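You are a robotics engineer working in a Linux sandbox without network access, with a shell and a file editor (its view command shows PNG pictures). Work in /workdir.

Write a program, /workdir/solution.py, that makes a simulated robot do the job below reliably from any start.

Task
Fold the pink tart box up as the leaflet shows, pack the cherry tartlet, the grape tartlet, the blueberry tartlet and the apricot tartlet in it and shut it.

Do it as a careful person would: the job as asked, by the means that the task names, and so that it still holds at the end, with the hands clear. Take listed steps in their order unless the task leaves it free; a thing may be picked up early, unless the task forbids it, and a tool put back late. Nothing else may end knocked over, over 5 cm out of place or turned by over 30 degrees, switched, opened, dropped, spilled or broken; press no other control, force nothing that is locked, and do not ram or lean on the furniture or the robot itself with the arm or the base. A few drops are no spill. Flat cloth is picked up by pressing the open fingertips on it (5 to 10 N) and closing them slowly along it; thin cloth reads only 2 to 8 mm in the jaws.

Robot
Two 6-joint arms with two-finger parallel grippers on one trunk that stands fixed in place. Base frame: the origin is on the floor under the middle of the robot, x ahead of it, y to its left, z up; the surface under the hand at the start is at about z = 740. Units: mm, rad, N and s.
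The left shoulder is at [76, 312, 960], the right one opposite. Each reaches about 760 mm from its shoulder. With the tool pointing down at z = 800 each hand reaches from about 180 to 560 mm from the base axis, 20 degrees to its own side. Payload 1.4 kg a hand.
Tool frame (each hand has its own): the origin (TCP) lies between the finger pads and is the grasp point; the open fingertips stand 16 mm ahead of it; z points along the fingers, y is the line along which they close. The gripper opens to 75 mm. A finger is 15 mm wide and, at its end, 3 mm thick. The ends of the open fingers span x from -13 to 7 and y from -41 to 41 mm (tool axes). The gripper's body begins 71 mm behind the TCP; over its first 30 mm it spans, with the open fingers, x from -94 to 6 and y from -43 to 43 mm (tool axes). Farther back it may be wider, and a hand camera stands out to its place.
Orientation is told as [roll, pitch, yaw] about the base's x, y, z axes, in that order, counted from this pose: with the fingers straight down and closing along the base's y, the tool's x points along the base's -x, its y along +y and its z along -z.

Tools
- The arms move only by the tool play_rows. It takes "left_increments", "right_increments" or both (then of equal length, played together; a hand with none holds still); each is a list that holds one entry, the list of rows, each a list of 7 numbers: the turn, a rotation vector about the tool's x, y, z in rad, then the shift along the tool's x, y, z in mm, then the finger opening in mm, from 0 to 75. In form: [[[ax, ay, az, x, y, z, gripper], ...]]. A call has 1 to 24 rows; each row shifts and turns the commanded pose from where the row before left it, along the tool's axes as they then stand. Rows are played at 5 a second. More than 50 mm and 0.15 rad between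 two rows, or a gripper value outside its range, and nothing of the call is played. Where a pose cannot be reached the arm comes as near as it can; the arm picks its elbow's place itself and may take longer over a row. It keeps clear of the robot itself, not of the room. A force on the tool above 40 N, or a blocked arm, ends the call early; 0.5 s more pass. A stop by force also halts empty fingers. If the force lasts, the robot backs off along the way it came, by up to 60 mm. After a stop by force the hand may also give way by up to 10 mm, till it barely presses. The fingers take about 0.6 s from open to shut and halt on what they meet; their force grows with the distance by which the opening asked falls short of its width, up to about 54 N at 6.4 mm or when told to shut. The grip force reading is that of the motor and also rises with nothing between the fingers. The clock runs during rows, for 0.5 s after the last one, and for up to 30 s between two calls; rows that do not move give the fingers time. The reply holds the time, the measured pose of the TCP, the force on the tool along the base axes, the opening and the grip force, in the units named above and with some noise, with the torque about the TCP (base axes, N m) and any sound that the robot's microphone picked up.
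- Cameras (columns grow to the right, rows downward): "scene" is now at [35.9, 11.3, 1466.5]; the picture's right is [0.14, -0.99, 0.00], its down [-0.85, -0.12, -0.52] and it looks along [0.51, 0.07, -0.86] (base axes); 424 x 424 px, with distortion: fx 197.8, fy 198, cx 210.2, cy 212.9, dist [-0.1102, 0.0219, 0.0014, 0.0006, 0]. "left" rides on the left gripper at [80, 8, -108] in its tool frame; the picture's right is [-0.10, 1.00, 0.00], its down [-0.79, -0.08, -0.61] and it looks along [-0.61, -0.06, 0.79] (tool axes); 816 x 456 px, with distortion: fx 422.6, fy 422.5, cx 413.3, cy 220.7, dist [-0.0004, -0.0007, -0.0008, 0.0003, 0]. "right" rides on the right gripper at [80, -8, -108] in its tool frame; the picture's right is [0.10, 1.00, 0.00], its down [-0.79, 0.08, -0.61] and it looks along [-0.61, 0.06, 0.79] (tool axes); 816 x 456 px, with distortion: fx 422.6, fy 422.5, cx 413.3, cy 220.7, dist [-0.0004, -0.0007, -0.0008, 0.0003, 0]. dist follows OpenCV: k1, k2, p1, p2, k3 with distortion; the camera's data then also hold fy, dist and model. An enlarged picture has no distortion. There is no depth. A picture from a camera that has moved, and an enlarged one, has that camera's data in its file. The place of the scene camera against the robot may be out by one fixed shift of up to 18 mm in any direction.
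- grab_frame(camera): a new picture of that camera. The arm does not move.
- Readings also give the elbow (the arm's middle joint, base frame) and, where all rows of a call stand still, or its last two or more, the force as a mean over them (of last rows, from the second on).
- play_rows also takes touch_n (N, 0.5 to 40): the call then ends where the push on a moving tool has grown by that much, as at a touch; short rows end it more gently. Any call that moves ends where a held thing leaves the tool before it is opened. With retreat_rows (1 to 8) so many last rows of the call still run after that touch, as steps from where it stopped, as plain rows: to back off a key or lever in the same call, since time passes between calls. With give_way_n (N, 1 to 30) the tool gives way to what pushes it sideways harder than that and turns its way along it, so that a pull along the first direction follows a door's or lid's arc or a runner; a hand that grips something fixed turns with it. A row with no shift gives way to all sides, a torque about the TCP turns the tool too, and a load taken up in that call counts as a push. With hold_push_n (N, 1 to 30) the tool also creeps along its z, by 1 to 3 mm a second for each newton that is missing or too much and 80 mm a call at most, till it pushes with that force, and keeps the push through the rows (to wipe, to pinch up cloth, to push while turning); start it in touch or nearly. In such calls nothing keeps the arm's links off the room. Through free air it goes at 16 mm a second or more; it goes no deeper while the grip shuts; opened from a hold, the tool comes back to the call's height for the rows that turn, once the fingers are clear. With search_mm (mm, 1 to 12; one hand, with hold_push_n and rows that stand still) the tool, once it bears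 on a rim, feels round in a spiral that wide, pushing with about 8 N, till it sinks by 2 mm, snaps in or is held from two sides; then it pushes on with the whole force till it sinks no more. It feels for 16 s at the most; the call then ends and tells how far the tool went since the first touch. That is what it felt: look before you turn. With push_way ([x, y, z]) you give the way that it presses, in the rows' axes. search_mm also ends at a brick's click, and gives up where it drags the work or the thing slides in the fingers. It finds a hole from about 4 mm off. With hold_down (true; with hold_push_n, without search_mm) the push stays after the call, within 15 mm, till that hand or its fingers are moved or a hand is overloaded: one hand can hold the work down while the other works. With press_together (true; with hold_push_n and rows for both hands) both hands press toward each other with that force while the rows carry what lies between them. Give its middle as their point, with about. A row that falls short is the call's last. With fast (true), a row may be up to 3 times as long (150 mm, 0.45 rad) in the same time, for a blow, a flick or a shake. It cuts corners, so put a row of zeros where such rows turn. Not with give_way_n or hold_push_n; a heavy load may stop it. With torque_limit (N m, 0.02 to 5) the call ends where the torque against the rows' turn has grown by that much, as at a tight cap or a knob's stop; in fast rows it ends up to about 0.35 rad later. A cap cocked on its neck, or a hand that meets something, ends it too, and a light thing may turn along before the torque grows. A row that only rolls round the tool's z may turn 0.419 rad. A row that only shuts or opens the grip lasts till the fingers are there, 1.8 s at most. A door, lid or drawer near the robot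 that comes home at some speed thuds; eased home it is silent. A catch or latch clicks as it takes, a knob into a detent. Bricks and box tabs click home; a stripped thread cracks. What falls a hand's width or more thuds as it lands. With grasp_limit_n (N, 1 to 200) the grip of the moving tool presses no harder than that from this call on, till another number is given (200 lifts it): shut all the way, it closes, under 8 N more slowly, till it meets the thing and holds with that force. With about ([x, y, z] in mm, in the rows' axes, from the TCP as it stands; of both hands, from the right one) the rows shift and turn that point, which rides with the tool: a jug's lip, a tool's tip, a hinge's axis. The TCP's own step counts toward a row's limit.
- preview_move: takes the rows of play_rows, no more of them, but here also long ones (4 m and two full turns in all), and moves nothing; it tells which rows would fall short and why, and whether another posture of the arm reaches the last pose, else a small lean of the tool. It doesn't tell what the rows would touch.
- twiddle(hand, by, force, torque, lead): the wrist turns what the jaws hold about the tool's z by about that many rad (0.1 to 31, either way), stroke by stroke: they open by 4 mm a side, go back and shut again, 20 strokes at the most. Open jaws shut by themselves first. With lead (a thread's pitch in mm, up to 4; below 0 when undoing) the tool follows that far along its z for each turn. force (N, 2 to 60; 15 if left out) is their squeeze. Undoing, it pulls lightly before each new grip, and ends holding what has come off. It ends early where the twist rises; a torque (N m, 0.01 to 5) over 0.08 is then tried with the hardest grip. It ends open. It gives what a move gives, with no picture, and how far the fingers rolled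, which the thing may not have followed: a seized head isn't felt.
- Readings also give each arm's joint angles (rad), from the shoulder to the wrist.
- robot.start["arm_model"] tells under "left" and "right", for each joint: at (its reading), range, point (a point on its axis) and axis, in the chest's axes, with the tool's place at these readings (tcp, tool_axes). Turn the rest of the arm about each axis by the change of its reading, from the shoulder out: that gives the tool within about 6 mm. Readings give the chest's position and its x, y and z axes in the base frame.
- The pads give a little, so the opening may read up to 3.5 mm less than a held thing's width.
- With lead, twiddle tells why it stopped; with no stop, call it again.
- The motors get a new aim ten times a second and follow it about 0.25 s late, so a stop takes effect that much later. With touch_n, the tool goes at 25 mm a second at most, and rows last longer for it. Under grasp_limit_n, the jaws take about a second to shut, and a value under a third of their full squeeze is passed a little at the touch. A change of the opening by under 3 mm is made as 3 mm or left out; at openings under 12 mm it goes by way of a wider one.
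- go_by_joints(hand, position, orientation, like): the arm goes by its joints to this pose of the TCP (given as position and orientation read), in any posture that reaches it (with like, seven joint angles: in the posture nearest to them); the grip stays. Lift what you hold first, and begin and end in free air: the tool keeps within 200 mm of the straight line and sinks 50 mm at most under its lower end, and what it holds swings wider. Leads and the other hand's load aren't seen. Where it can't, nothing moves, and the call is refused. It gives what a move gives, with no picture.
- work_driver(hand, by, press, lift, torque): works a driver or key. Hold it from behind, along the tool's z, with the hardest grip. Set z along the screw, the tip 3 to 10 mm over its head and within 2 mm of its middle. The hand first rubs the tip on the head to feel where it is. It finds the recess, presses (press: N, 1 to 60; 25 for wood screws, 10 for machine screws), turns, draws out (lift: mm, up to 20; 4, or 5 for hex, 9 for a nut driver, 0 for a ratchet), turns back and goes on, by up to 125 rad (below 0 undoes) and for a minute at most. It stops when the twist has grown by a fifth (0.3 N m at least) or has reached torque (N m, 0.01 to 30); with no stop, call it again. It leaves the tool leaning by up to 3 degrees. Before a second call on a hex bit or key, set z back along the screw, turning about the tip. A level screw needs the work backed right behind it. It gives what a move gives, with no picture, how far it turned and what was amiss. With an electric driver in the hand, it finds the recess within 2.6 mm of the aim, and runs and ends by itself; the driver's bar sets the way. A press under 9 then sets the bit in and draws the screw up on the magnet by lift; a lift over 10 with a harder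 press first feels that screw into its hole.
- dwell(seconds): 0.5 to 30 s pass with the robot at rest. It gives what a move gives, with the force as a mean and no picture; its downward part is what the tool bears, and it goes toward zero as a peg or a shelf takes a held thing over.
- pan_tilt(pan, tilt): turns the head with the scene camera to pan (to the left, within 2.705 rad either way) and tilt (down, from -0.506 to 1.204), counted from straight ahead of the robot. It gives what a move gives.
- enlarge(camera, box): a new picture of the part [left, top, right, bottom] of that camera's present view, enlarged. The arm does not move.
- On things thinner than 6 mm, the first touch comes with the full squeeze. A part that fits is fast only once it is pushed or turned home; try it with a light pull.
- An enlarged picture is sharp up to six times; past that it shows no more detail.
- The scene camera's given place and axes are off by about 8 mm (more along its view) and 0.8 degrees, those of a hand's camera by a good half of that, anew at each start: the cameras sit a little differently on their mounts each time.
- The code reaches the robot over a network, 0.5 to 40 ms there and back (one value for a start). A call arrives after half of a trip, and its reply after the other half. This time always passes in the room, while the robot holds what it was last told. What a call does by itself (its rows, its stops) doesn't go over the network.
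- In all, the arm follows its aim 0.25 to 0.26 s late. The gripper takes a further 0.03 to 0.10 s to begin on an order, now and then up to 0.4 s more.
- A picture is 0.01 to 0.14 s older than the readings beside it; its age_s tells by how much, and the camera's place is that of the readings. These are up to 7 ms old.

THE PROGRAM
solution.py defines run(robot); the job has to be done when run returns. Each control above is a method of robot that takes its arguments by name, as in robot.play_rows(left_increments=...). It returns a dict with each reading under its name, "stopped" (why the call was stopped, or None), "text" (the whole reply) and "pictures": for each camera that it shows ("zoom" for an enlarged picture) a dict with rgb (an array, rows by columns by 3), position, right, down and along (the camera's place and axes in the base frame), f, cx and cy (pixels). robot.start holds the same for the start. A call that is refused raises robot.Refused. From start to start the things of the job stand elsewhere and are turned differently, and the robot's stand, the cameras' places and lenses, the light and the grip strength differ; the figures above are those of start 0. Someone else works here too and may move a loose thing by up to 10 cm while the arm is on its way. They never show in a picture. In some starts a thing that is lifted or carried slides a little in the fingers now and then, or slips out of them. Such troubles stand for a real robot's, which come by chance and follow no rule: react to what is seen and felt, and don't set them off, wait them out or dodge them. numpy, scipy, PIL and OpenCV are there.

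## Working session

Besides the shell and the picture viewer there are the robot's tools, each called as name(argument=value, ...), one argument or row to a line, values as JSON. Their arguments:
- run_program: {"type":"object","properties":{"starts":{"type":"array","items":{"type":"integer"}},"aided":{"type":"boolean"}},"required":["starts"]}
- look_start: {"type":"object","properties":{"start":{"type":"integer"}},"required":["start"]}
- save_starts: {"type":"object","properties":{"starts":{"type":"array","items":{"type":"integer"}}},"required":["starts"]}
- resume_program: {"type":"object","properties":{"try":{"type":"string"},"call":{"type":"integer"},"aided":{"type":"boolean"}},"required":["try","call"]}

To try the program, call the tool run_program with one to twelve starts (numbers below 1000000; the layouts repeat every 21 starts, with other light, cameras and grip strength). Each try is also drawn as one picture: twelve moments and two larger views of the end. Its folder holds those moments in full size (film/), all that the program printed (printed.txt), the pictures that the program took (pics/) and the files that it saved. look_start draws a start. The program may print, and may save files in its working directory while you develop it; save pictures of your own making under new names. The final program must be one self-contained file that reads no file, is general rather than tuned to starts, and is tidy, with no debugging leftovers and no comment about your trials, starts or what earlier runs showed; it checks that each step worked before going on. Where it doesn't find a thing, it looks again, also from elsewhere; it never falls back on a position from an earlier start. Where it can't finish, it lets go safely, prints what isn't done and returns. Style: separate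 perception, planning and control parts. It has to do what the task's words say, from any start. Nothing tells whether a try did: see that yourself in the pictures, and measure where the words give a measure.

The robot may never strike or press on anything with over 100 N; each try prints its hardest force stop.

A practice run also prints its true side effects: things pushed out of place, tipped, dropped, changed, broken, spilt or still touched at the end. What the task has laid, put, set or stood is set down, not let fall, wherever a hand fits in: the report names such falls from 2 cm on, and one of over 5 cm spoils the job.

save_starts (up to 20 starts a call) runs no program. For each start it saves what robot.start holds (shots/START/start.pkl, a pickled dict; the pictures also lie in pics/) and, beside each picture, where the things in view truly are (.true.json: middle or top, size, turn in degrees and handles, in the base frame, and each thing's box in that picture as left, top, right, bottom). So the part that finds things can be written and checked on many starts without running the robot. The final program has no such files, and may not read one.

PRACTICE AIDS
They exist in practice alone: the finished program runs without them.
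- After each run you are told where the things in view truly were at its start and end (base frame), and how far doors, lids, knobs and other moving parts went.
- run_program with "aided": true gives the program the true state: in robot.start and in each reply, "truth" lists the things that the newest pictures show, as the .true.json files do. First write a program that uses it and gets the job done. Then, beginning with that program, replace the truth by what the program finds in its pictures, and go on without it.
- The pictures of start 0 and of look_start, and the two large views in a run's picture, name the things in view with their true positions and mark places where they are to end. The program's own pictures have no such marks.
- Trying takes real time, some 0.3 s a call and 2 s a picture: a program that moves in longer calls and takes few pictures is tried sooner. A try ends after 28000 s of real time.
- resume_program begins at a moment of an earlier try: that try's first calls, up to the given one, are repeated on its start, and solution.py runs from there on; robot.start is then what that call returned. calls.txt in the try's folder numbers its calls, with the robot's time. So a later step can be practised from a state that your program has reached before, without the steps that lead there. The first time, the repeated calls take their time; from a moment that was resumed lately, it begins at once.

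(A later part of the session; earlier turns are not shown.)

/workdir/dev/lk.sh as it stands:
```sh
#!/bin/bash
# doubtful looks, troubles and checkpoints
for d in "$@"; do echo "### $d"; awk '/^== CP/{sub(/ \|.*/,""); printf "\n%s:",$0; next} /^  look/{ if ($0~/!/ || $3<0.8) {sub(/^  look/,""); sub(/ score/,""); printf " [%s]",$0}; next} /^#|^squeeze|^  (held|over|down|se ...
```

```bash
cd /workdir && W=260 dev/lk.sh runs/105_start202 runs/105_start203 2>&1 | cut -c1-300 | head -80
```

```text
### runs/105_start202

     mount right True [-6.3 -2.9  5.4]
     mount left True [-0.1 -3.9  6.5]
== CP 41 t=66 lay the blank ready:
   Folding the far side: a move was cut short (stopped in row 12 (right hand): the force on the tool passed its limit at 40 N (the readings are from after the stop); the commanded pose is now the measured one). [#146 r 1.00 51 err(12,3,1) NFE=-0/-42! NBE=0/-42
== CP 173 t=303 raise the side walls: [#204 l 0.80 121c err(8,1,1) NBE=-43/-4!]
== CP 224 t=384 turn in the front ears:
== CP 257 t=438 raise the front wall: [#297 h 0.97 267 err(11,3,0) front=90/90 rim=90/81! inner=90/98! FBE=-6/-7 NBE=-18/-17] [#299 r 0.96 49 err(11,3,0) rim=90/81! inner=90/98!]
== CP 309 t=514 lock the front wall:
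== CP 349 t=573 turn in the back ears:
   Trying to fold the flap and wings: the far wing does not stay up. [#559 r 0.88 234c err(12,4,0) FW=78/93!]
== CP 563 t=991 fold the flap and wings:
== CP 593 t=1043 raise the back wall:
== CP 722 t=1238 pack the tartlets: [#765 l 0.65 71c err(11,3,1) flap=103/112!] [#770 l 0.87 75c err(10,2,1) lid=92/93 flap=105/87!] [#786 h 0.79 252c err(10,3,0) back=88/88 lid=93/94]
== CP 786 t=1323 shut the lid:
   END 786 1323.2 (374,-134,1)y-1 NS=90 FS=90 NFE=90 NBE=90 FBE=89 back=88 lid=94 NW=94 FW=90 

### runs/105_start203

     mount right True [-1.2  2.9  6.9]
     mount left True [-1.1 -1.5  7.7]
== CP 33 t=51 lay the blank ready: [#140 r 1.00 55 err(6,-3,1) NFE=-0/-43! NBE=0/-43!] [#165 h 0.85 277c err(2,-4,1) FS=83/83 FFE=-1/-1 FBE=-1/-1 NS=95/95 NFE=-28/-43! NBE=-43/-43] [#170 r 1.00 50 err(2,-4,1) NFE=-28/-43!]
== CP 193 t=331 raise the side walls: [#225 l 0.89 128 err(0,-5,1) NBE=-42/-5!]
== CP 245 t=410 turn in the front ears:
== CP 281 t=466 raise the front wall: [#334 h 0.98 268 err(2,-5,1) front=90/90 rim=90/79! inner=90/100! FBE=-5/-5 NBE=-19/-18] [#336 r 1.00 52 err(2,-5,1) rim=90/79! inner=90/100!]
== CP 344 t=558 lock the front wall:
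== CP 384 t=616 turn in the back ears:
== CP 484 t=812 fold the flap and wings:
   Trying to raise the back wall: the right arm cannot reach [ 473. -254.  914.].
== CP 517 t=864 raise the back wall: [#621 l 0.53 32c err(3,10,-1) ]
== CP 639 t=1032 pack the tartlets: [#672 l 0.70 59c err(5,-4,1) ] [#687 l 0.54 52c err(2,-1,1) back=90/85 lid=66/73!] [#710 l 0.57 47c err(2,-6,2) lid=64/73!] [#716 l 0.91 90 err(2,-6,1) lid=83/92! flap=105/88!] [#732 h 0.76 213c err(2,-7,0) back=89/88 lid=93
== CP 732 t=1140 shut the lid:
   END 732 1140.1 (380,-157,1)y-2 NS=90 FS=90 NFE=90 NBE=89 FBE=89 back=88 lid=95 NW=95 FW=90 
```

```bash
cd /workdir && grep -A3 "carry_tartlet" runs/105_*/out.txt | grep -B2 -A3 "look#[0-9]* l 0.\(5\|80\|81\)" | cut -c1-200; cat dev/lk.sh
```

```text
runs/105_start203/out.txt:#618 carry_tartlet l[-102 226 53][-149 216 53] e[5 -2 3] F[0 0 -3] g48/1 | 
runs/105_start203/out.txt:#619 carry_tartlet l[22 -56 77][54 -21 77] e[2 -1 4] F[-6 9 -0] g48/2 | (388,-132,1)y0 
runs/105_start203/out.txt-  look#621 l 0.53 32c err(3,10,-1) 
runs/105_start203/out.txt-  look#624 h 0.80 285c err(2,-7,1) 
runs/105_start203/out.txt-  look#625 h 0.82 281c err(2,-7,1) 
--
--
runs/105_start208/out.txt:#511 carry_tartlet l[-106 215 48][-77 253 48] e[0 1 -2] F[0 1 -2] g48/2 | 
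runs/105_start208/out.txt:#512 carry_tartlet l[8 26 77][56 32 78] e[3 -3 4] F[1 0 1] g48/2 | 
runs/105_start208/out.txt-  look#514 l 0.80 57c err(5,3,0) 
runs/105_start208/out.txt-#515 lower_to l[6 26 36][54 33 36] e[2 -2 4] F[-1 2 2] g48/2 | 
runs/105_start208/out.txt-  down [405.0, -98.0, 775.0] inbox[28.47 30.5  35.  ] tilt1
--
--
runs/105_start208/out.txt:#558 carry_tartlet l[-69 305 49][-53 350 49] e[2 -2 -1] F[-0 -1 -3] g47/2 | 
runs/105_start208/out.txt:#559 carry_tartlet l[-6 -37 74][-53 -28 74] e[0 1 2] F[-4 7 -1] g47/2 | 
runs/105_start208/out.txt-  look#561 l 0.81 61c err(4,3,0) 
runs/105_start208/out.txt-#562 lower_to l[-6 -38 34][-52 -30 34] e[1 -1 3] F[0 0 1] g47/2 | 
runs/105_start208/out.txt-  down [343.0, -160.0, 768.0] inbox[-32.44 -32.57  28.  ] tilt1
--
#!/bin/bash
# doubtful looks, troubles and checkpoints
for d in "$@"; do echo "### $d"; awk '/^== CP/{sub(/ \|.*/,""); printf "\n%s:",$0; next} /^  look/{ if ($0~/!/ || $3<0.8) {sub(/^  look/,""); sub(/ score/,""); printf " [%s]",$0}; next} /^#|^squeeze|^  (held|over|down|set|grasp|tarts)|SOUND|^slope/{next} {printf "\n   %s",$0}' $d/out.txt | cut -c1-${W:-700}; echo; done
```

```bash
cd /workdir && grep -n "" runs/105_start203/out.txt | sed -n '/CP 484/,/CP 517/p' | cut -c1-200 | head -50; echo; grep -n "def raise_back" -A32 src/e_job.py
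```

```text
367:== CP 484 t=812 fold the flap and wings | (400,-180,2)y-4 NS=90 FS=89 NBE=87 FBE=90 flap=52 NW=96 FW=93 
368:#487 hold l[-15 10 6] e[-5 -5 3] F[-1 2 15] g0/42 | (400,-180,1)y-4 
369:  look#489 r 0.95 171 err(1,-4,1) 
370:#490 raise_back r[59 -258 21][88 -257 21] e[-2 -3 0] F[-1 -1 1] g29/0 | 
371:#496 raise_back r[78 -256 34] e[3 -5 -4] F[2 -1 -5] g3/16 | (401,-180,1)y-3 lid=-3 FW=90 
372:#497 raise_back r[77 -247 55] e[2 -2 -1] F[0 -1 -5] g3/16 | lid=-1 
373:#498 raise_back r[77 -239 74] e[2 -1 2] F[1 -0 -6] g3/17 | lid=2 
374:#499 raise_back r[76 -230 88] e[1 -2 0] F[2 -2 -6] g3/16 | (400,-181,1)y-3 
375:#500 raise_back r[75 -219 104] e[-0 -1 2] F[3 -1 -5] g3/16 | (400,-181,1)y-4 
376:#501 raise_back r[75 -208 115] e[-0 -2 0] F[2 -2 -5] g3/16 | lid=3 
377:#502 raise_back r[75 -193 128] e[-0 -1 1] F[2 -2 -5] g3/16 | 
378:#503 raise_back r[75 -178 139] e[-0 -1 2] F[-5 -3 -3] g3/16 | 
379:#504 raise_back r[75 -164 147] e[-0 -2 1] F[-5 -3 -3] g3/16 | 
380:#505 raise_back r[75 -147 154] e[-0 -2 1] F[-5 -4 -3] g3/15 | 
381:#506 raise_back r[75 -131 158] e[-0 -3 1] F[-4 -4 -2] g3/16 | 
382:#507 raise_back r[75 -112 162] e[-0 -1 1] F[-5 -5 -3] g3/16 | lid=2 
383:#508 raise_back r[75 -95 163] e[0 -2 1] F[-4 -5 -4] g2/15 | 
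384:Trying to raise the back wall: the right arm cannot reach [ 473. -254.  914.].
385:#510 get_clear r[62 -97 244][85 -96 247] e[-1 -1 3] F[5 1 2] g23/0 | back=23 
386:#512 get_clear l[-20 -2 87][-8 14 87] e[1 -3 1] F[0 1 -2] g20/0 | (400,-179,1)y-4 
387:#515 travel l[-199 595 196][-200 615 196] e[2 -0 2] F[4 1 1] g20/0 | lid=-2 
388:  look#517 h 0.97 370 err(2,-6,1) back=23/24 lid=-1/-2 score
389:== CP 517 t=864 raise the back wall | (400,-179,1)y-4 NS=90 FS=89 NBE=87 FBE=90 back=24 lid=-2 flap=52 NW=96 FW=90 

532:    def raise_back(self):
533-        """Swing the lid and the back wall up by the far wing."""
534-        motion = self.motion
535-        self.move_box(WORK_PLACE, 28)
536-        self.park("right")
537-        self.hold("left", (-10, 15), leaning(0.5, 0.5, -0.8))
538-        steps = self.look_at_start(
539-            "right", lambda: plan_carry(self.tracker.box(), self.tracker.angles(), 1.35, 0.2), 60)
540-        motion.move("right", Step(steps[0].tool, 30, speed=60))
541-        motion.settle("right", steps[0].tool)
542-        motion.squeeze("right", 0, 14, 6)
543-        for step in steps[1:]:
544-            with contextlib.suppress(Failed):
545-                motion.follow("right", [step], 12)
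546-        motion.call("dwell", seconds=3)
547-        motion.retrace("right", steps[8:])
548-        motion.squeeze("right", 16)
549-        tool = motion.aim("right")
550-        motion.move("right", Step(tool @ pose(position=-60 * EZ)))
551-        self.let_go("left")
552-        self.tracker.expect("back", 0.57, 0.1)
553-
554-    # ---- packing ----
555-
556-    def in_box_axes(self, rim):
557-        return apply(np.linalg.inv(self.tracker.box()), rim)
558-
559-    def is_in_box(self, rim):
560-        return np.abs(self.in_box_axes(rim)[:2]).max() < HALF_WIDTH - 18
561-
562-    def see_tartlets(self, source, middle, span, with_box=False):
563-        """Note the tartlets that a camera shows within a span of a place; the packed ones in the box's axes."""
564-        found = self.eyes.see_tartlets(source, middle, span, with_box)
```

```bash
cd /workdir && sed -n '/CP 349/,/CP 563/p' runs/105_start202/out.txt | grep -n "FW\|far wing\|Trying" | cut -c1-210 | tail -60
```

```text
47:  look#411 r 1.00 63 err(11,1,1) FW=-1/0 score
52:  look#417 r 1.00 62 err(10,1,0) FW=-1/0 score
57:  look#423 r 0.98 63 err(11,1,1) FW=-1/0 score
59:#425 prise r[72 -235 4][119 -235 2] e[3 -5 1] F[3 -1 23] g47/16 | (397,-196,2)y-2 FW=1 
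63:  look#430 r 1.00 60 err(11,1,0) FW=-1/0 score
68:  look#436 r 0.97 59 err(10,1,0) FW=-1/1 score
73:  look#442 r 0.98 62 err(10,1,1) FW=0/1 score
79:  look#450 r 0.98 87 err(10,3,1) FW=3/2 score
81:#452 prise r[71 -232 4][120 -232 2] e[3 -2 1] F[1 1 21] g49/16 | (401,-199,2)y-1 FW=3 
82:#453 prise r[74 -231 4][106 -231 20] e[-3 -1 -3] F[1 0 15] g36/0 | (401,-199,2)y-2 FW=8 
84:  look#456 r 0.97 98 err(11,4,1) FW=10/8 score
86:#458 tilt_up r[54 -230 4][117 -229 3] e[3 0 1] F[2 2 18] g64/8 | (401,-198,2)y-2 FW=10 
87:#459 tilt_up r[54 -230 5][97 -230 25] e[-6 -0 -2] F[-2 1 17] g47/0 | (402,-198,2)y-2 FW=9 
89:  look#463 r 0.97 88 err(11,3,1) FW=11/9 score
93:#467 prise r[79 -229 5][112 -230 21] e[-2 1 0] F[-1 0 16] g37/17 | FW=39 
94:#468 leave r[92 -233 75][167 -233 78] e[8 -3 6] F[-7 0 0] g75/0 | FW=14 
95:  look#470 r 0.99 72 err(11,3,0) FW=15/14 score
97:#472 tilt_up r[50 -233 4][116 -233 3] e[1 -3 1] F[2 1 18] g66/7 | (403,-198,2)y-2 FW=16 
98:#473 tilt_up r[55 -232 4][97 -232 26] e[-2 -2 -1] F[-1 0 16] g48/0 | FW=15 
100:  look#477 r 0.96 74 err(11,3,1) FW=17/15 score
102:#479 tilt_up r[46 -233 4][116 -234 3] e[-0 -3 1] F[2 2 18] g70/8 | FW=16 
105:  look#484 r 0.95 80 err(12,3,0) FW=18/15 score
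107:#486 tilt_up r[48 -231 5][115 -232 4] e[0 -2 2] F[3 1 18] g67/8 | (403,-197,2)y-3 FW=17 
110:  look#491 r 0.94 75 err(12,3,1) FW=19/16 score
115:  look#498 r 0.93 75 err(11,3,1) FW=19/17 score
117:#500 tilt_up r[48 -233 4][115 -234 4] e[0 -4 2] F[2 1 18] g67/8 | FW=19 
118:#501 tilt_up r[57 -230 4][98 -230 25] e[2 -0 -2] F[0 0 12] g46/0 | (397,-193,2)y-6 FW=21 
120:  look#505 r 0.94 75 err(11,3,1) FW=23/21 score
122:#507 tilt_up r[45 -233 5][115 -234 3] e[-0 -4 1] F[2 0 18] g70/4 | FW=22 
123:#508 tilt_up r[55 -230 4][96 -229 26] e[3 0 -2] F[1 0 12] g46/0 | (394,-191,2)y-8 FW=31 
124:#510 leave r[66 -232 73][141 -232 75] e[7 -2 4] F[-5 0 1] g75/0 | FW=22 
125:Trying to fold the flap and wings: the far wing does not stay up.
127:  look#514 h 0.95 292 err(10,3,1) flap=59/61 FW=20/22 NW=93/94 score
130:#518 tilt_up r[50 -236 4][114 -236 3] e[1 -6 1] F[1 1 19] g64/8 | FW=24 
131:#519 tilt_up r[57 -234 4][97 -233 28] e[1 -4 -1] F[3 2 16] g46/3 | (393,-190,2)y-8 FW=66 
132:#521 leave r[72 -233 72][147 -234 75] e[9 -4 3] F[-5 1 1] g75/0 | (392,-190,2)y-9 FW=32 
133:  look#523 r 0.95 54 err(11,1,1) FW=33/32 score
135:#525 tilt_up r[44 -235 5][106 -235 2] e[-2 -5 1] F[2 -1 18] g62/5 | (393,-190,2)y-9 FW=44 
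136:#526 tilt_up r[46 -233 5][75 -233 21] e[-6 -3 -2] F[0 2 16] g34/0 | (393,-190,2)y-8 FW=109 
137:#528 leave r[57 -233 71][132 -233 73] e[8 -3 2] F[-4 1 2] g75/0 | FW=58 
138:  look#530 r 0.97 59 err(10,0,0) FW=59/58 score
140:#532 fold_over r[41 -235 5][65 -235 11] e[12 -5 2] F[-3 1 19] g25/4 | (392,-190,2)y-9 FW=137 
141:#534 fold_over r[36 -235 4][82 -236 28] e[7 -6 1] F[-3 1 19] g52/0 | (390,-191,2)y-9 FW=84 
142:#535 leave r[41 -234 72][116 -234 75] e[9 -4 3] F[-5 0 1] g75/0 | (390,-190,2)y-10 FW=78 
143:  look#537 r 0.93 51 err(10,1,1) FW=78/78 score
145:#539 fold_over r[35 -233 4][60 -233 10] e[7 -3 1] F[-3 0 19] g26/0 | (391,-191,2)y-9 FW=159 
146:#541 fold_over r[32 -233 4][76 -233 28] e[3 -3 1] F[-2 -0 16] g50/0 | (390,-191,2)y-10 FW=102 
147:#542 leave r[40 -233 72][115 -234 74] e[8 -4 3] F[-5 1 1] g75/0 | FW=93 
152:  look#559 r 0.88 234c err(12,4,0) FW=78/93!
153:  look#561 r 0.98 109 err(11,2,0) FW=93/93 score
154:  look#563 h 0.97 297 err(11,3,1) flap=59/61 FW=94/93 NW=94/94 score
155:== CP 563 t=991 fold the flap and wings | (392,-191,2)y-1 NS=91 FS=90 NFE=90 NBE=86 FBE=87 flap=61 NW=94 FW=93 
```

```bash
cd /workdir && sed -n '/CP 349/,/CP 563/p' runs/105_start202/out.txt | sed -n 44,124p | cut -c1-150
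```

```text
#407 prise r[81 -235 4][118 -235 2] e[2 -5 0] F[-3 1 22] g36/9 | 
#408 prise r[82 -234 4][104 -234 17] e[-4 -4 -2] F[-0 1 16] g26/0 | 
#409 leave r[97 -234 79][172 -234 82] e[13 -4 10] F[-6 2 1] g75/0 | (392,-194,2)y-3 
  look#411 r 1.00 63 err(11,1,1) FW=-1/0 score
#412 prise r[70 -235 4][127 -235 1] e[3 -5 1] F[-5 1 21] g58/0 | 
#413 prise r[72 -235 4][119 -235 2] e[3 -5 1] F[4 0 22] g48/17 | (394,-195,2)y-2 
#414 prise r[72 -233 4][104 -233 22] e[-5 -3 -3] F[-2 1 18] g37/0 | 
#415 leave r[87 -234 77][162 -235 80] e[12 -5 8] F[-6 1 1] g75/0 | 
  look#417 r 1.00 62 err(10,1,0) FW=-1/0 score
#418 prise r[69 -234 4][126 -234 1] e[3 -4 1] F[-9 2 23] g57/0 | 
#419 prise r[72 -234 4][120 -234 2] e[3 -4 1] F[4 -0 21] g48/17 | (395,-196,2)y-2 
#420 prise r[72 -233 5][104 -233 24] e[-5 -3 -2] F[-1 1 17] g38/0 | 
#421 leave r[85 -232 76][160 -232 79] e[10 -2 7] F[-6 2 1] g75/0 | 
  look#423 r 0.98 63 err(11,1,1) FW=-1/0 score
#424 prise r[70 -235 4][128 -235 1] e[4 -5 1] F[-6 1 22] g58/0 | 
#425 prise r[72 -235 4][119 -235 2] e[3 -5 1] F[3 -1 23] g47/16 | (397,-196,2)y-2 FW=1 
#426 prise r[81 -235 4][118 -235 2] e[2 -5 1] F[-0 -1 22] g37/9 | (396,-196,2)y-2 
#427 prise r[82 -235 5][105 -235 18] e[-3 -5 -2] F[-0 1 16] g27/0 | (397,-197,2)y-2 
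#428 leave r[95 -233 77][170 -233 81] e[12 -3 9] F[-6 2 0] g75/0 | (395,-196,2)y-2 
  look#430 r 1.00 60 err(11,1,0) FW=-1/0 score
#431 prise r[70 -234 4][128 -234 1] e[4 -4 1] F[-2 -0 23] g58/0 | 
#432 prise r[71 -234 4][118 -234 2] e[2 -4 1] F[2 0 23] g47/16 | (396,-197,2)y-2 
#433 prise r[72 -233 4][104 -233 22] e[-4 -3 -3] F[-1 2 17] g36/0 | (397,-197,2)y-2 
#434 leave r[86 -234 77][161 -234 81] e[12 -4 9] F[-6 2 0] g75/0 | 
  look#436 r 0.97 59 err(10,1,0) FW=-1/1 score
#437 prise r[69 -235 4][127 -235 1] e[3 -5 1] F[-9 2 23] g57/0 | 
#438 prise r[72 -235 4][120 -235 2] e[4 -5 1] F[1 0 23] g48/15 | (398,-197,2)y-2 
#439 prise r[73 -233 5][106 -233 23] e[-4 -3 -2] F[-2 0 17] g37/0 | (399,-198,2)y-2 
#440 leave r[87 -234 77][162 -234 80] e[12 -4 9] F[-7 2 -0] g75/0 | 
  look#442 r 0.98 62 err(10,1,1) FW=0/1 score
#443 prise r[70 -234 4][128 -235 2] e[4 -5 1] F[-8 2 23] g58/0 | 
#444 prise r[72 -234 4][119 -234 2] e[3 -4 1] F[3 -0 23] g47/15 | (400,-198,2)y-1 
#445 prise r[81 -235 5][118 -235 2] e[2 -5 1] F[-4 2 22] g37/8 | (400,-198,2)y-2 
#446 prise r[82 -234 5][105 -234 18] e[-3 -4 -2] F[-2 0 18] g27/0 | (400,-199,2)y-1 
#447 leave r[95 -234 74][169 -235 77] e[10 -4 5] F[-6 1 1] g75/0 | (400,-199,2)y-2 
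  look#450 r 0.98 87 err(10,3,1) FW=3/2 score
#451 prise r[69 -231 4][127 -232 1] e[3 -1 1] F[-6 0 22] g58/0 | 
#452 prise r[71 -232 4][120 -232 2] e[3 -2 1] F[1 1 21] g49/16 | (401,-199,2)y-1 FW=3 
#453 prise r[74 -231 4][106 -231 20] e[-3 -1 -3] F[1 0 15] g36/0 | (401,-199,2)y-2 FW=8 
#454 leave r[84 -232 75][159 -232 78] e[10 -2 7] F[-6 1 1] g75/0 | 
  look#456 r 0.97 98 err(11,4,1) FW=10/8 score
#457 tilt_up r[49 -230 4][124 -229 2] e[1 1 1] F[-1 1 22] g75/0 | 
#458 tilt_up r[54 -230 4][117 -229 3] e[3 0 1] F[2 2 18] g64/8 | (401,-198,2)y-2 FW=10 
#459 tilt_up r[54 -230 5][97 -230 25] e[-6 -0 -2] F[-2 1 17] g47/0 | (402,-198,2)y-2 FW=9 
#461 leave r[67 -232 75][142 -233 77] e[9 -2 6] F[-6 0 1] g75/0 | 
  look#463 r 0.97 88 err(11,3,1) FW=11/9 score
#464 prise r[69 -231 5][126 -231 2] e[2 -1 1] F[-5 0 22] g57/0 | 
#465 prise r[72 -231 4][119 -232 2] e[3 -2 1] F[2 0 21] g47/15 | (404,-199,2)y-1 
#466 prise r[81 -230 4][118 -231 2] e[2 -1 1] F[-2 1 22] g37/11 | (403,-198,2)y-1 
#467 prise r[79 -229 5][112 -230 21] e[-2 1 0] F[-1 0 16] g37/17 | FW=39 
#468 leave r[92 -233 75][167 -233 78] e[8 -3 6] F[-7 0 0] g75/0 | FW=14 
  look#470 r 0.99 72 err(11,3,0) FW=15/14 score
#471 tilt_up r[47 -233 4][122 -233 2] e[-0 -3 1] F[-2 2 23] g75/0 | 
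#472 tilt_up r[50 -233 4][116 -233 3] e[1 -3 1] F[2 1 18] g66/7 | (403,-198,2)y-2 FW=16 
#473 tilt_up r[55 -232 4][97 -232 26] e[-2 -2 -1] F[-1 0 16] g48/0 | FW=15 
#475 leave r[66 -233 73][141 -233 76] e[9 -3 5] F[-6 0 1] g75/0 | 
  look#477 r 0.96 74 err(11,3,1) FW=17/15 score
#478 tilt_up r[45 -233 4][120 -234 2] e[-1 -3 1] F[-4 3 23] g75/0 | 
#479 tilt_up r[46 -233 4][116 -234 3] e[-0 -3 1] F[2 2 18] g70/8 | FW=16 
#480 tilt_up r[53 -231 4][94 -231 25] e[-2 -1 -2] F[0 -0 14] g47/0 | (402,-197,2)y-2 
#482 leave r[64 -231 75][138 -232 77] e[8 -1 6] F[-6 1 1] g75/0 | 
  look#484 r 0.95 80 err(12,3,0) FW=18/15 score
#485 tilt_up r[45 -231 5][120 -232 3] e[-1 -2 1] F[1 1 23] g75/0 | 
#486 tilt_up r[48 -231 5][115 -232 4] e[0 -2 2] F[3 1 18] g67/8 | (403,-197,2)y-3 FW=17 
#487 tilt_up r[54 -230 4][95 -230 25] e[-2 -0 -2] F[-1 1 15] g47/0 | (401,-196,2)y-3 
#489 leave r[66 -233 76][141 -233 78] e[9 -3 7] F[-4 0 1] g75/0 | 
  look#491 r 0.94 75 err(12,3,1) FW=19/16 score
#492 tilt_up r[45 -232 4][120 -233 3] e[-1 -2 1] F[-1 1 22] g75/0 | 
#493 tilt_up r[46 -233 5][116 -233 3] e[-0 -3 2] F[3 1 18] g70/4 | (402,-196,2)y-3 
#494 tilt_up r[54 -231 4][97 -231 26] e[1 -1 -2] F[0 1 14] g48/0 | (400,-195,2)y-4 
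#496 leave r[64 -233 73][139 -233 76] e[7 -3 5] F[-5 0 0] g75/0 | 
  look#498 r 0.93 75 err(11,3,1) FW=19/17 score
#499 tilt_up r[45 -233 4][120 -234 3] e[-1 -4 1] F[0 2 24] g75/1 | 
#500 tilt_up r[48 -233 4][115 -234 4] e[0 -4 2] F[2 1 18] g67/8 | FW=19 
#501 tilt_up r[57 -230 4][98 -230 25] e[2 -0 -2] F[0 0 12] g46/0 | (397,-193,2)y-6 FW=21 
#503 leave r[70 -233 75][145 -234 78] e[10 -4 6] F[-5 2 1] g75/0 | 
  look#505 r 0.94 75 err(11,3,1) FW=23/21 score
#506 tilt_up r[45 -233 4][119 -234 3] e[-1 -4 1] F[-0 2 23] g75/0 | 
#507 tilt_up r[45 -233 5][115 -234 3] e[-0 -4 1] F[2 0 18] g70/4 | FW=22 
#508 tilt_up r[55 -230 4][96 -229 26] e[3 0 -2] F[1 0 12] g46/0 | (394,-191,2)y-8 FW=31 
#510 leave r[66 -232 73][141 -232 75] e[7 -2 4] F[-5 0 1] g75/0 | FW=22 
```

```bash
cd /workdir && grep -n "    def " src/e_job.py | sed -n 14,50p | tr '\n' ' '; sed -n '/def prise/,/def raise_sides/p' src/e_job.py | head -150
```

```text
121:    def find_box(self, view): 131:    def get_ready(self): 140:    def calibrate(self, hand): 151:    def is_near(self, goal, within): 154:    def slide_blank(self, goal, within=10): 172:    def move_box(self, goal, within): 193:    def pinch_side(self, crease, along): 195:        def room(tool): 199:        def bearable(step): 210:    def prise(self, pinch, width, steepest, hooked): 231:    def eased(self, pinch, *place, **more): 237:    def foot_at(self, pinch): 240:    def tilt_up(self, pinch, width, rest, bend, steepest): 260:    def fold_over(self, pinch, crease, width, rest, bend, steepest): 279:    def descent(self, pinch, tilt, foot): 283:    def ascent(self, pinch, tilt, x): 287:    def leave(self, pinch, tilt, x, press): 294:    def crease(self, crease, along, width, wanted, enough, loose=False): 321:    def fold_wings(self): 330:    def placed(self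, place, rotation, point=TIP): 333:    def hold(self, hand, place, rotation): 339:    def let_go(self, hand): 343:    def press_side(self, side, rotation): 359:    def raise_sides(self): 373:    def grip_side(self, side, angle, along): 384:    def leave_side(self): 390:    def turn_ear(self, hand, ear, rotation): 391:        def plan(): 404:    def turn_front_ears(self): 413:    def turn_back_ears(self): 422:    def shifted(self, tool, way): 426:    def look_at_start(self, hand, plan, above=70): 432:    def back_out(self, steps): 438:    def raise_front(self): 457:    def seat_tabs(self, hand): 461:        def at_height(height): 484:    def roll_front(self):     def prise(self, pinch, width, steepest, hooked):
        """Pinch a flat panel by its edge against a fingertip near its crease, and tilt it up before it can creep out.

        That fingertip holds by friction, or is hooked into the crease.
        """
        motion, arm, press, top = self.motion, self.arms["right"], 24, min(steepest, 0.75)
        opening = min(WIDEST, width + 17)
        motion.move("right", pinch.step(-0.05, opening, -11, 14, speed=60),
                    pinch.step(-0.06, opening, -11, 2, speed=20),
                    pinch.step(-0.06, opening, -11, press=press, moment=-0.3, rows=3))
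        motion.move("right", pinch.step(-0.06, width + 6, -8, press=press, moment=-0.3, grip=0, rows=8),
                    grasp_limit_n=19)
        if hooked and arm.opening > width - 1:
            x = self.foot_at(pinch) + arm.opening - width
            motion.move("right", *(pinch.step(-0.06, width - 2, x, press=force, moment=-0.3, grip=width - 6, rows=3)
                                   for force in (11, 21)), grasp_limit_n=25)
        opening, x = arm.opening, self.foot_at(pinch)
        motion.move("right", self.eased(pinch, top, opening, x, 4, 22, grip=opening - 12, rows=round(top / 0.125)),
                    grasp_limit_n=19)
        self.leave(pinch, top, x, 19)

    def eased(self, pinch, *place, **more):
        """A step whose push leans outwards as far as is needed for the wrist to bear it."""
        steps = [pinch.step(*place, **more, outwards=force) for force in np.arange(0, 3.1, 0.5)]
        q = self.motion.posture("right", steps[0].tool)
        return next((step for step in steps if q is None or self.arms["right"].effort(q, step.push) < 1), steps[-1])

    def foot_at(self, pinch):
        return apply(np.linalg.inv(pinch.frame) @ self.motion.tool("right"), pinch.foot(self.arms["right"].opening))[0]

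    def tilt_up(self, pinch, width, rest, bend, steepest):
        """Take a low panel lightly by its edge and tilt it up, while the jaws follow it, but not beyond a bend.

        The stroke is brisk, for the fingertips creep on the card; under a light grip the jaws follow but slowly.
        """
        motion, arm, press, foot = self.motion, self.arms["right"], 20, widest_foot(width, rest)
        force, closing = (4.5, 1.15) if rest < 0.5 else (8.5, 3.5)
        motion.move("right", *self.descent(pinch, LEVEL, foot), pinch.step(LEVEL, WIDEST, -foot, press=press, rows=3))
        motion.move("right", pinch.step(LEVEL, WIDEST - 5, -foot, press=press, grip=WIDEST - 22, rows=6),
                    grasp_limit_n=force)
        x, tilt, opening, steps = self.foot_at(pinch), LEVEL, arm.opening, []
        for tilt, gap in plan_tilt(width, rest, opening - width * np.cos(rest), steepest):
            least = width * np.cos(min(bend, 2.3) - tilt) - x * np.cos(tilt)
            rows, opening = max(2, round((opening - gap) / closing)), gap
            steps.append(self.eased(pinch, tilt, max(gap, least), x + 4 * tilt, press=press + 3 * tilt,
                                    grip=max(gap - 12, least), rows=rows))
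        motion.move("right", *steps)
        motion.call("dwell", seconds=1.5)
        self.leave(pinch, tilt, self.foot_at(pinch), press)

    def fold_over(self, pinch, crease, width, rest, bend, steepest):
        """Take a panel that stands well off the table, and fold it as far towards a bend as the hand can."""
        motion, press, foot = self.motion, 18, widest_foot(width, rest)
        motion.move("right", *self.descent(pinch, LEVEL, foot), pinch.step(LEVEL, WIDEST, -foot, press=press, rows=3))
        for highest in (0.62, 0.56, 0.5, 0.44):
            rows = plan_fold(width, rest, foot, bend, steepest, highest)
            if all(motion.posture("right", pinch.tool(tilt, gap, -foot, 3.5)) is not None for tilt, gap, *_ in rows):
                break
        steps = []
        for (tilt, gap, angle, lever), grip in zip(rows[1:], in_steps([row[1] for row in rows[1:]], WIDEST)):
            moment = crease_moment(crease, angle, rest) * (1 + foot * np.cos(angle) / lever)
            steps.append(pinch.step(tilt, gap, -foot, press=press, grip=grip, moment=moment))
        motion.move("right", *steps, grasp_limit_n=200)
        motion.call("dwell", seconds=4)
        back = [pinch.step(tilt, gap + 6, -foot, press=press) for tilt, gap, angle, _ in rows[-2::-2] if angle > 1.9]
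        if back:
            motion.move("right", *back)
        self.leave(pinch, rows[-1][0] if not back else 0.5, -foot, press)

    def descent(self, pinch, tilt, foot):
        return [pinch.step(tilt, WIDEST, 5 - foot, 18, speed=70), pinch.step(tilt, WIDEST, 3 - foot, 9, speed=30),
                pinch.step(tilt, WIDEST, -foot, 3, speed=20)]

    def ascent(self, pinch, tilt, x):
        return [pinch.step(tilt, WIDEST, x, 6, rows=2), pinch.step(tilt, WIDEST, x + 3, 16),
                pinch.step(0, WIDEST, x + 3, 70, speed=120)]

    def leave(self, pinch, tilt, x, press):
        """Let a panel spring back while the foot still holds the card down, then rise."""
        opening = self.arms["right"].opening
        self.motion.move("right", pinch.step(tilt, opening + 6, x, press=press, grip=min(WIDEST, opening + 16), rows=2),
                         pinch.step(tilt / 2, WIDEST, x, press=press, rows=3), *self.ascent(pinch, tilt / 2, x),
                         grasp_limit_n=200)

    def crease(self, crease, along, width, wanted, enough, loose=False):
        """Bend a panel in stages until it rests at about the wanted angle; a loose box that strays is drawn back."""
        scans, before = (), -1.0
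        for stroke in range(16):
            if loose:
                self.move_box(WORK_PLACE, 26)
            side, steepest = self.pinch_side(crease, along)
            above = Pinch(self.tracker.panels(), crease, along, side).tool(0, WIDEST, -22, 78)
            self.motion.travel("right", above, WIDEST)
            self.look("right", scans)
            rest, pinch = max(self.angle(crease), 0), Pinch(self.tracker.panels(), crease, along, side)
            if rest > enough:
                return
            try:
                if rest < (0.25 if rest < before + 0.02 and stroke % 2 else 0.14):
                    self.prise(pinch, width, steepest, rest > 0.06 or stroke % 3 == 0)
                elif rest < 0.75:
                    self.tilt_up(pinch, width, rest, bend_for(wanted - 0.12), steepest)
                else:
                    self.fold_over(pinch, crease, width, rest, bend_for(wanted - 0.12), steepest)
            except Failed as trouble:
                print(f"Folding the {crease}: {trouble}.")
                self.recover("right")
            self.tracker.disturb(6, 0.04)
            scans, before = [scan(([crease], max(rest - 0.3, 0), 2.1))], rest
        raise Failed(f"the {crease} does not stay up")

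    def fold_wings(self):
        if self.angle("flap") < 0.92:
            self.crease("flap", -25, 41.5, 1.12, 0.92, loose=True)
        for wing in WINGS:
            if self.angle(wing) < 1.55:
                self.crease(wing, -230, 41.3, 1.7, 1.55, loose=True)

    # ---- folding with both hands ----

    def placed(self, place, rotation, point=TIP):
        return self.tracker.box() @ pose(rotation, np.asarray(place, float) - rotation @ point)

    def hold(self, hand, place, rotation):
        """Press the card onto the table with shut fingers."""
        above, down = (self.placed((*place, z), rotation) for z in (16, 3))
        self.motion.travel(hand, above, 0)
        self.motion.move(hand, Step(down, speed=30), Step(down, push=-20 * EZ, rows=4))

    def let_go(self, hand):
        tool = self.motion.tool(hand)
        self.motion.move(hand, Step(pose(position=EZ * 3) @ tool, rows=3), Step(pose(position=EZ * 75) @ tool))

    def press_side(self, side, rotation):
        """Sweep a raised side wall over with the right hand's shut fingers and press its crease."""
        motion, outward = self.motion, np.sign(PANELS[side].middle[0]) * EX
        motion.travel("right", self.placed((HALF_WIDTH + 50) * outward + (0, -20, 75), rotation), 0)
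        self.look("right")
        steps = plan_sweep(self.tracker.box(), self.tracker.angles(), side, rotation, 2.78)
        first = self.shifted(steps[0].tool, 10 * outward)
        motion.move("right", Step(self.shifted(first, 40 * EZ)), Step(first, speed=70))
        reached = motion.follow("right", steps, 24, 4)
        motion.call("dwell", seconds=4)
        motion.retrace("right", steps[-9:len(reached)])
        tool = motion.aim("right")
        motion.move("right", Step(self.shifted(tool, 14 * outward)), Step(self.shifted(tool, 20 * outward + 50 * EZ)))
        self.tracker.expect(side, 1.62, 0.12)
        self.tracker.disturb(8, 0.06)

    def raise_sides(self):
```

```bash
cd /workdir && for r in runs/102_* runs/105_*; do echo -n "${r: -3}: "; awk '/^== CP/{t=$0} /^  look#[0-9]+ r .* score/{ for(i=1;i<=NF;i++) if ($i ~ /^(NS|FS|flap|NW|FW)=/) {split($i,a,"="); if (NF<=7) c[a[1]]++} } END{for(k in c) printf "%s:%d ",k,c[k]; print ""}' $r/out.txt; done
```

```text
189: FW:5 NS:4 NW:4 FS:7 flap:3 
190: FW:6 NS:4 NW:2 FS:7 flap:3 
191: FW:7 NS:4 NW:4 FS:7 flap:3 
192: FW:5 NS:4 NW:5 FS:8 flap:3 
193: FW:6 NS:4 NW:4 FS:8 flap:3 
194: FW:7 NS:4 NW:4 FS:7 flap:3 
195: FW:6 NS:4 NW:4 FS:7 flap:3 
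196: FW:6 NS:4 NW:4 FS:8 flap:3 
197: FW:5 NS:4 NW:4 FS:8 flap:3 
198: FW:6 NS:4 NW:5 FS:7 flap:3 
199: FW:6 NS:4 NW:4 FS:8 flap:3 
200: FW:7 NS:4 NW:4 FS:7 flap:3 
201: FW:6 NS:4 NW:4 FS:8 flap:3 
202: FW:19 NS:4 NW:4 FS:7 flap:3 
203: FW:6 NS:4 NW:4 FS:7 flap:3 
204: FW:6 NS:4 NW:4 FS:7 flap:3 
205: FW:6 NS:4 NW:4 FS:8 flap:4 
206: FW:6 NS:4 NW:4 FS:7 flap:3 
207: FW:7 NS:4 NW:1 FS:7 flap:4 
208: FW:7 NS:4 NW:4 FS:4 flap:3 
209: FW:5 NS:4 NW:4 FS:7 flap:3 
210: FW:5 NS:4 NW:5 FS:8 flap:3 
211: FW:6 NS:4 NW:4 FS:7 flap:3 
212: FW:6 NS:4 NW:4 FS:7 flap:3 
```

```bash
cd /workdir && grep -h "  down " runs/105_*/out.txt | sed 's/.*inbox//' | tr -d '[]' | awk '{printf "(%.0f,%.0f,%.0f,%s) ", $1,$2,$3,$4} NR%4==0{print ""}'; grep -n "^PLACES\|^TARTLETS\|^HALF_WIDTH\|^TART_" src/*.py; sed -n '/    def retrace/,/^$/p;/    def follow(/,/^$/p' src/d_control.py
```

```text
(30,29,36,tilt1) (-32,28,35,tilt1) (-32,-32,24,tilt2) (38,-37,35,tilt0) 
(30,26,36,tilt1) (-34,29,33,tilt0) (-30,-33,35,tilt0) (34,-34,13,tilt0) 
(39,-40,39,tilt1) (32,27,37,tilt0) (-27,22,41,tilt1) (-28,-36,32,tilt0) 
(34,-35,24,tilt5) (30,25,34,tilt1) (-34,28,31,tilt0) (-32,-41,37,tilt1) 
(36,-37,28,tilt1) (29,27,33,tilt1) (-33,26,33,tilt1) (-28,-37,37,tilt0) 
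(36,-39,35,tilt0) (30,29,29,tilt1) (-34,33,25,tilt2) (-32,-29,29,tilt2) 
(38,-41,39,tilt1) (31,26,35,tilt1) (-32,25,37,tilt0) (-32,-37,34,tilt1) 
(36,-35,36,tilt0) (28,30,35,tilt1) (-36,27,39,tilt1) (-32,-33,28,tilt1) 
(34,-34,36,tilt1) (29,26,28,tilt0) (-36,30,27,tilt2) (-30,-35,31,tilt1) 
(28,-30,22,tilt3) (28,29,31,tilt1) (-36,28,36,tilt1) (-31,-34,35,tilt0) 
(32,-34,27,tilt0) (27,29,30,tilt0) (-34,26,34,tilt1) (-30,-33,37,tilt1) 
(37,-39,38,tilt1) (30,28,34,tilt0) (-34,26,39,tilt0) (-32,-32,26,tilt0) 
(31,-34,37,tilt1) src/a_geometry.py:100:HALF_WIDTH, HALF_LENGTH = 81.5, 86.5
src/a_geometry.py:156:TARTLETS = ("cherry", "grape", "blueberry", "apricot")
src/a_geometry.py:157:TART_RADIUS, TART_HEIGHT, TART_TAPER, BOARD = 26.3, 19.0, 0.35, 12.0
src/c_planning.py:304:PLACES = dict(zip(TARTLETS, ((29, 29), (-35, 28), (-30, -35), (35, -37))))
    def follow(self, hand, steps, most, within=np.inf, **options):
        """Go through the steps one by one, making up after each for what resists.

    def retrace(self, hand, steps, **options):
        """Go back through steps, pushing no more."""
        self.move(hand, *(Step(step.tool, step.opening, speed=120) for step in steps[::-1]), **options)
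```

```bash
cd /workdir && sed -n '/CP 593/,/CP 722/p' runs/105_start202/out.txt | tail -52 | cut -c1-190
```

```text
  set [337.0, -106.0, 753.0] inbox[-31.  24.  13.] tilt0
  grasp blueberry [ 0.4  -0.33 -1.76]
  tarts#655 l b[455 171 773]e[7 7 2]
#656 lower_to l[67 264 42][90 332 41] e[2 1 -2] F[-4 1 2] g72/0 | 
  tarts#659 l b[456 170 773]e[8 6 2]
#660 lower_to l[66 263 17][89 331 17] e[-1 2 -2] F[0 0 2] g72/0 | 
  held 47.5 1.9 [448.0, 163.0, 762.0] inbox[ 80. 293.  22.] tilt0
#665 carry_tartlet l[73 272 50][89 317 50] e[3 -1 0] F[-1 -1 -2] g48/2 | 
#666 carry_tartlet l[-4 -40 74][-51 -31 74] e[2 -1 1] F[-5 7 -1] g48/2 | 
  look#668 l 0.98 80 err(10,5,0) 
#669 lower_to l[-6 -37 31][-53 -28 31] e[1 2 -1] F[1 -0 2] g48/2 | 
  down [338.0, -163.0, 775.0] inbox[-30. -33.  35.] tilt0
#671 land l[-6 -38 9][-53 -30 9] e[0 1 1] F[1 -0 2] g48/2 | 
#673 set_down_tartlet l[15 -16 66][-59 -2 66] e[4 2 -7] F[4 -6 -1] g75/0 | 
  look#674 l 0.99 93 err(10,5,0) 
  tarts#674 l b[ 347 -157  766]e[10  6  4]
  set [337.0, -163.0, 753.0] inbox[-31. -33.  13.] tilt0
  grasp apricot [ 0.48 -0.13 -0.77]
  tarts#676 l a[440 256 773]e[7 7 2]
#677 lower_to l[60 345 42][70 416 42] e[2 -0 -1] F[-4 -1 2] g72/0 | 
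  tarts#680 l a[440 255 773]e[7 6 2]
#681 lower_to l[58 345 17][67 416 17] e[-1 1 -2] F[-0 1 2] g72/0 | 
  held 47.3 1.8 [433.0, 249.0, 762.0] inbox[ 65. 379.  22.] tilt0
#685 carry_tartlet l[66 357 52][72 403 52] e[6 -0 2] F[-1 -0 -3] g47/2 | 
#687 carry_tartlet l[20 -55 73][53 -21 73] e[1 -1 0] F[-4 6 0] g47/1 | 
  look#689 l 0.95 60 err(10,5,0) 
#691 lower_to l[33 -47 38][45 -35 38] e[4 -3 6] F[-1 2 0] g17/0 | 
#691 lower_to l[33 -47 38][45 -35 38] e[4 -3 6] F[-1 2 0] g17/0 | 
  down [402.0, -164.0, 753.0] inbox[ 34. -34.  13.] tilt0
#693 land l[39 -43 20] e[3 -5 13] F[-0 2 3] g0/15 | 
#695 set_down_tartlet l[-12 -42 68][40 12 67] e[-1 3 -5] F[5 -7 -0] g75/0 | (369,-129,1)y0 
  look#696 l 0.88 150 err(9,4,0) 
  tarts#696 l a[ 426 -143  766]e[5 7 5]
  set [421.0, -150.0, 752.0] inbox[ 52. -21.  12.] tilt0
  grasp apricot [ 0.48 -0.43 -0.77]
  tarts#698 l a[ 427 -144  765]e[6 6 4]
#699 lower_to l[37 -51 37][68 14 37] e[3 1 3] F[-6 9 -1] g72/0 | 
  tarts#702 l a[ 428 -145  764]e[7 5 3]
#703 lower_to l[34 -54 15][64 11 15] e[-1 -2 5] F[-2 1 4] g72/0 | (370,-129,1)y0 
  held 47.3 2.4 [424.0, -148.0, 752.0] inbox[ 52.32 -18.09  12.  ] tilt0
#708 carry_tartlet l[43 -38 67][63 5 66] e[3 3 -6] F[0 0 -3] g47/3 | (372,-129,1)y-1 
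#709 carry_tartlet l[18 -51 64][51 -17 64] e[-1 4 -8] F[3 -5 0] g47/2 | 
  look#711 l 0.90 56 err(6,4,1) 
#712 lower_to l[18 -51 28][51 -17 28] e[-1 4 -4] F[-1 2 1] g47/2 | 
  down [410.0, -170.0, 779.0] inbox[ 38.71 -40.33  39.  ] tilt1
#716 land l[19 -54 8][52 -20 8] e[-0 1 0] F[0 0 2] g47/2 | 
#718 set_down_tartlet l[-14 -42 66][38 12 65] e[-2 2 -7] F[5 -7 -1] g75/0 | 
  look#719 l 0.92 182 err(6,3,1) 
  tarts#719 l a[ 413 -163  766]e[3 7 5] b[ 346 -157  766]e[6 5 4]
  set [410.0, -170.0, 752.0] inbox[ 38.71 -40.33  12.  ] tilt0
  look#722 h 0.82 375c err(11,3,1) 
== CP 722 t=1238 pack the tartlets | (372,-129,1)y-1 NS=91 FS=89 NBE=87 FBE=88 back=34 flap=61 NW=94 FW=90 
```

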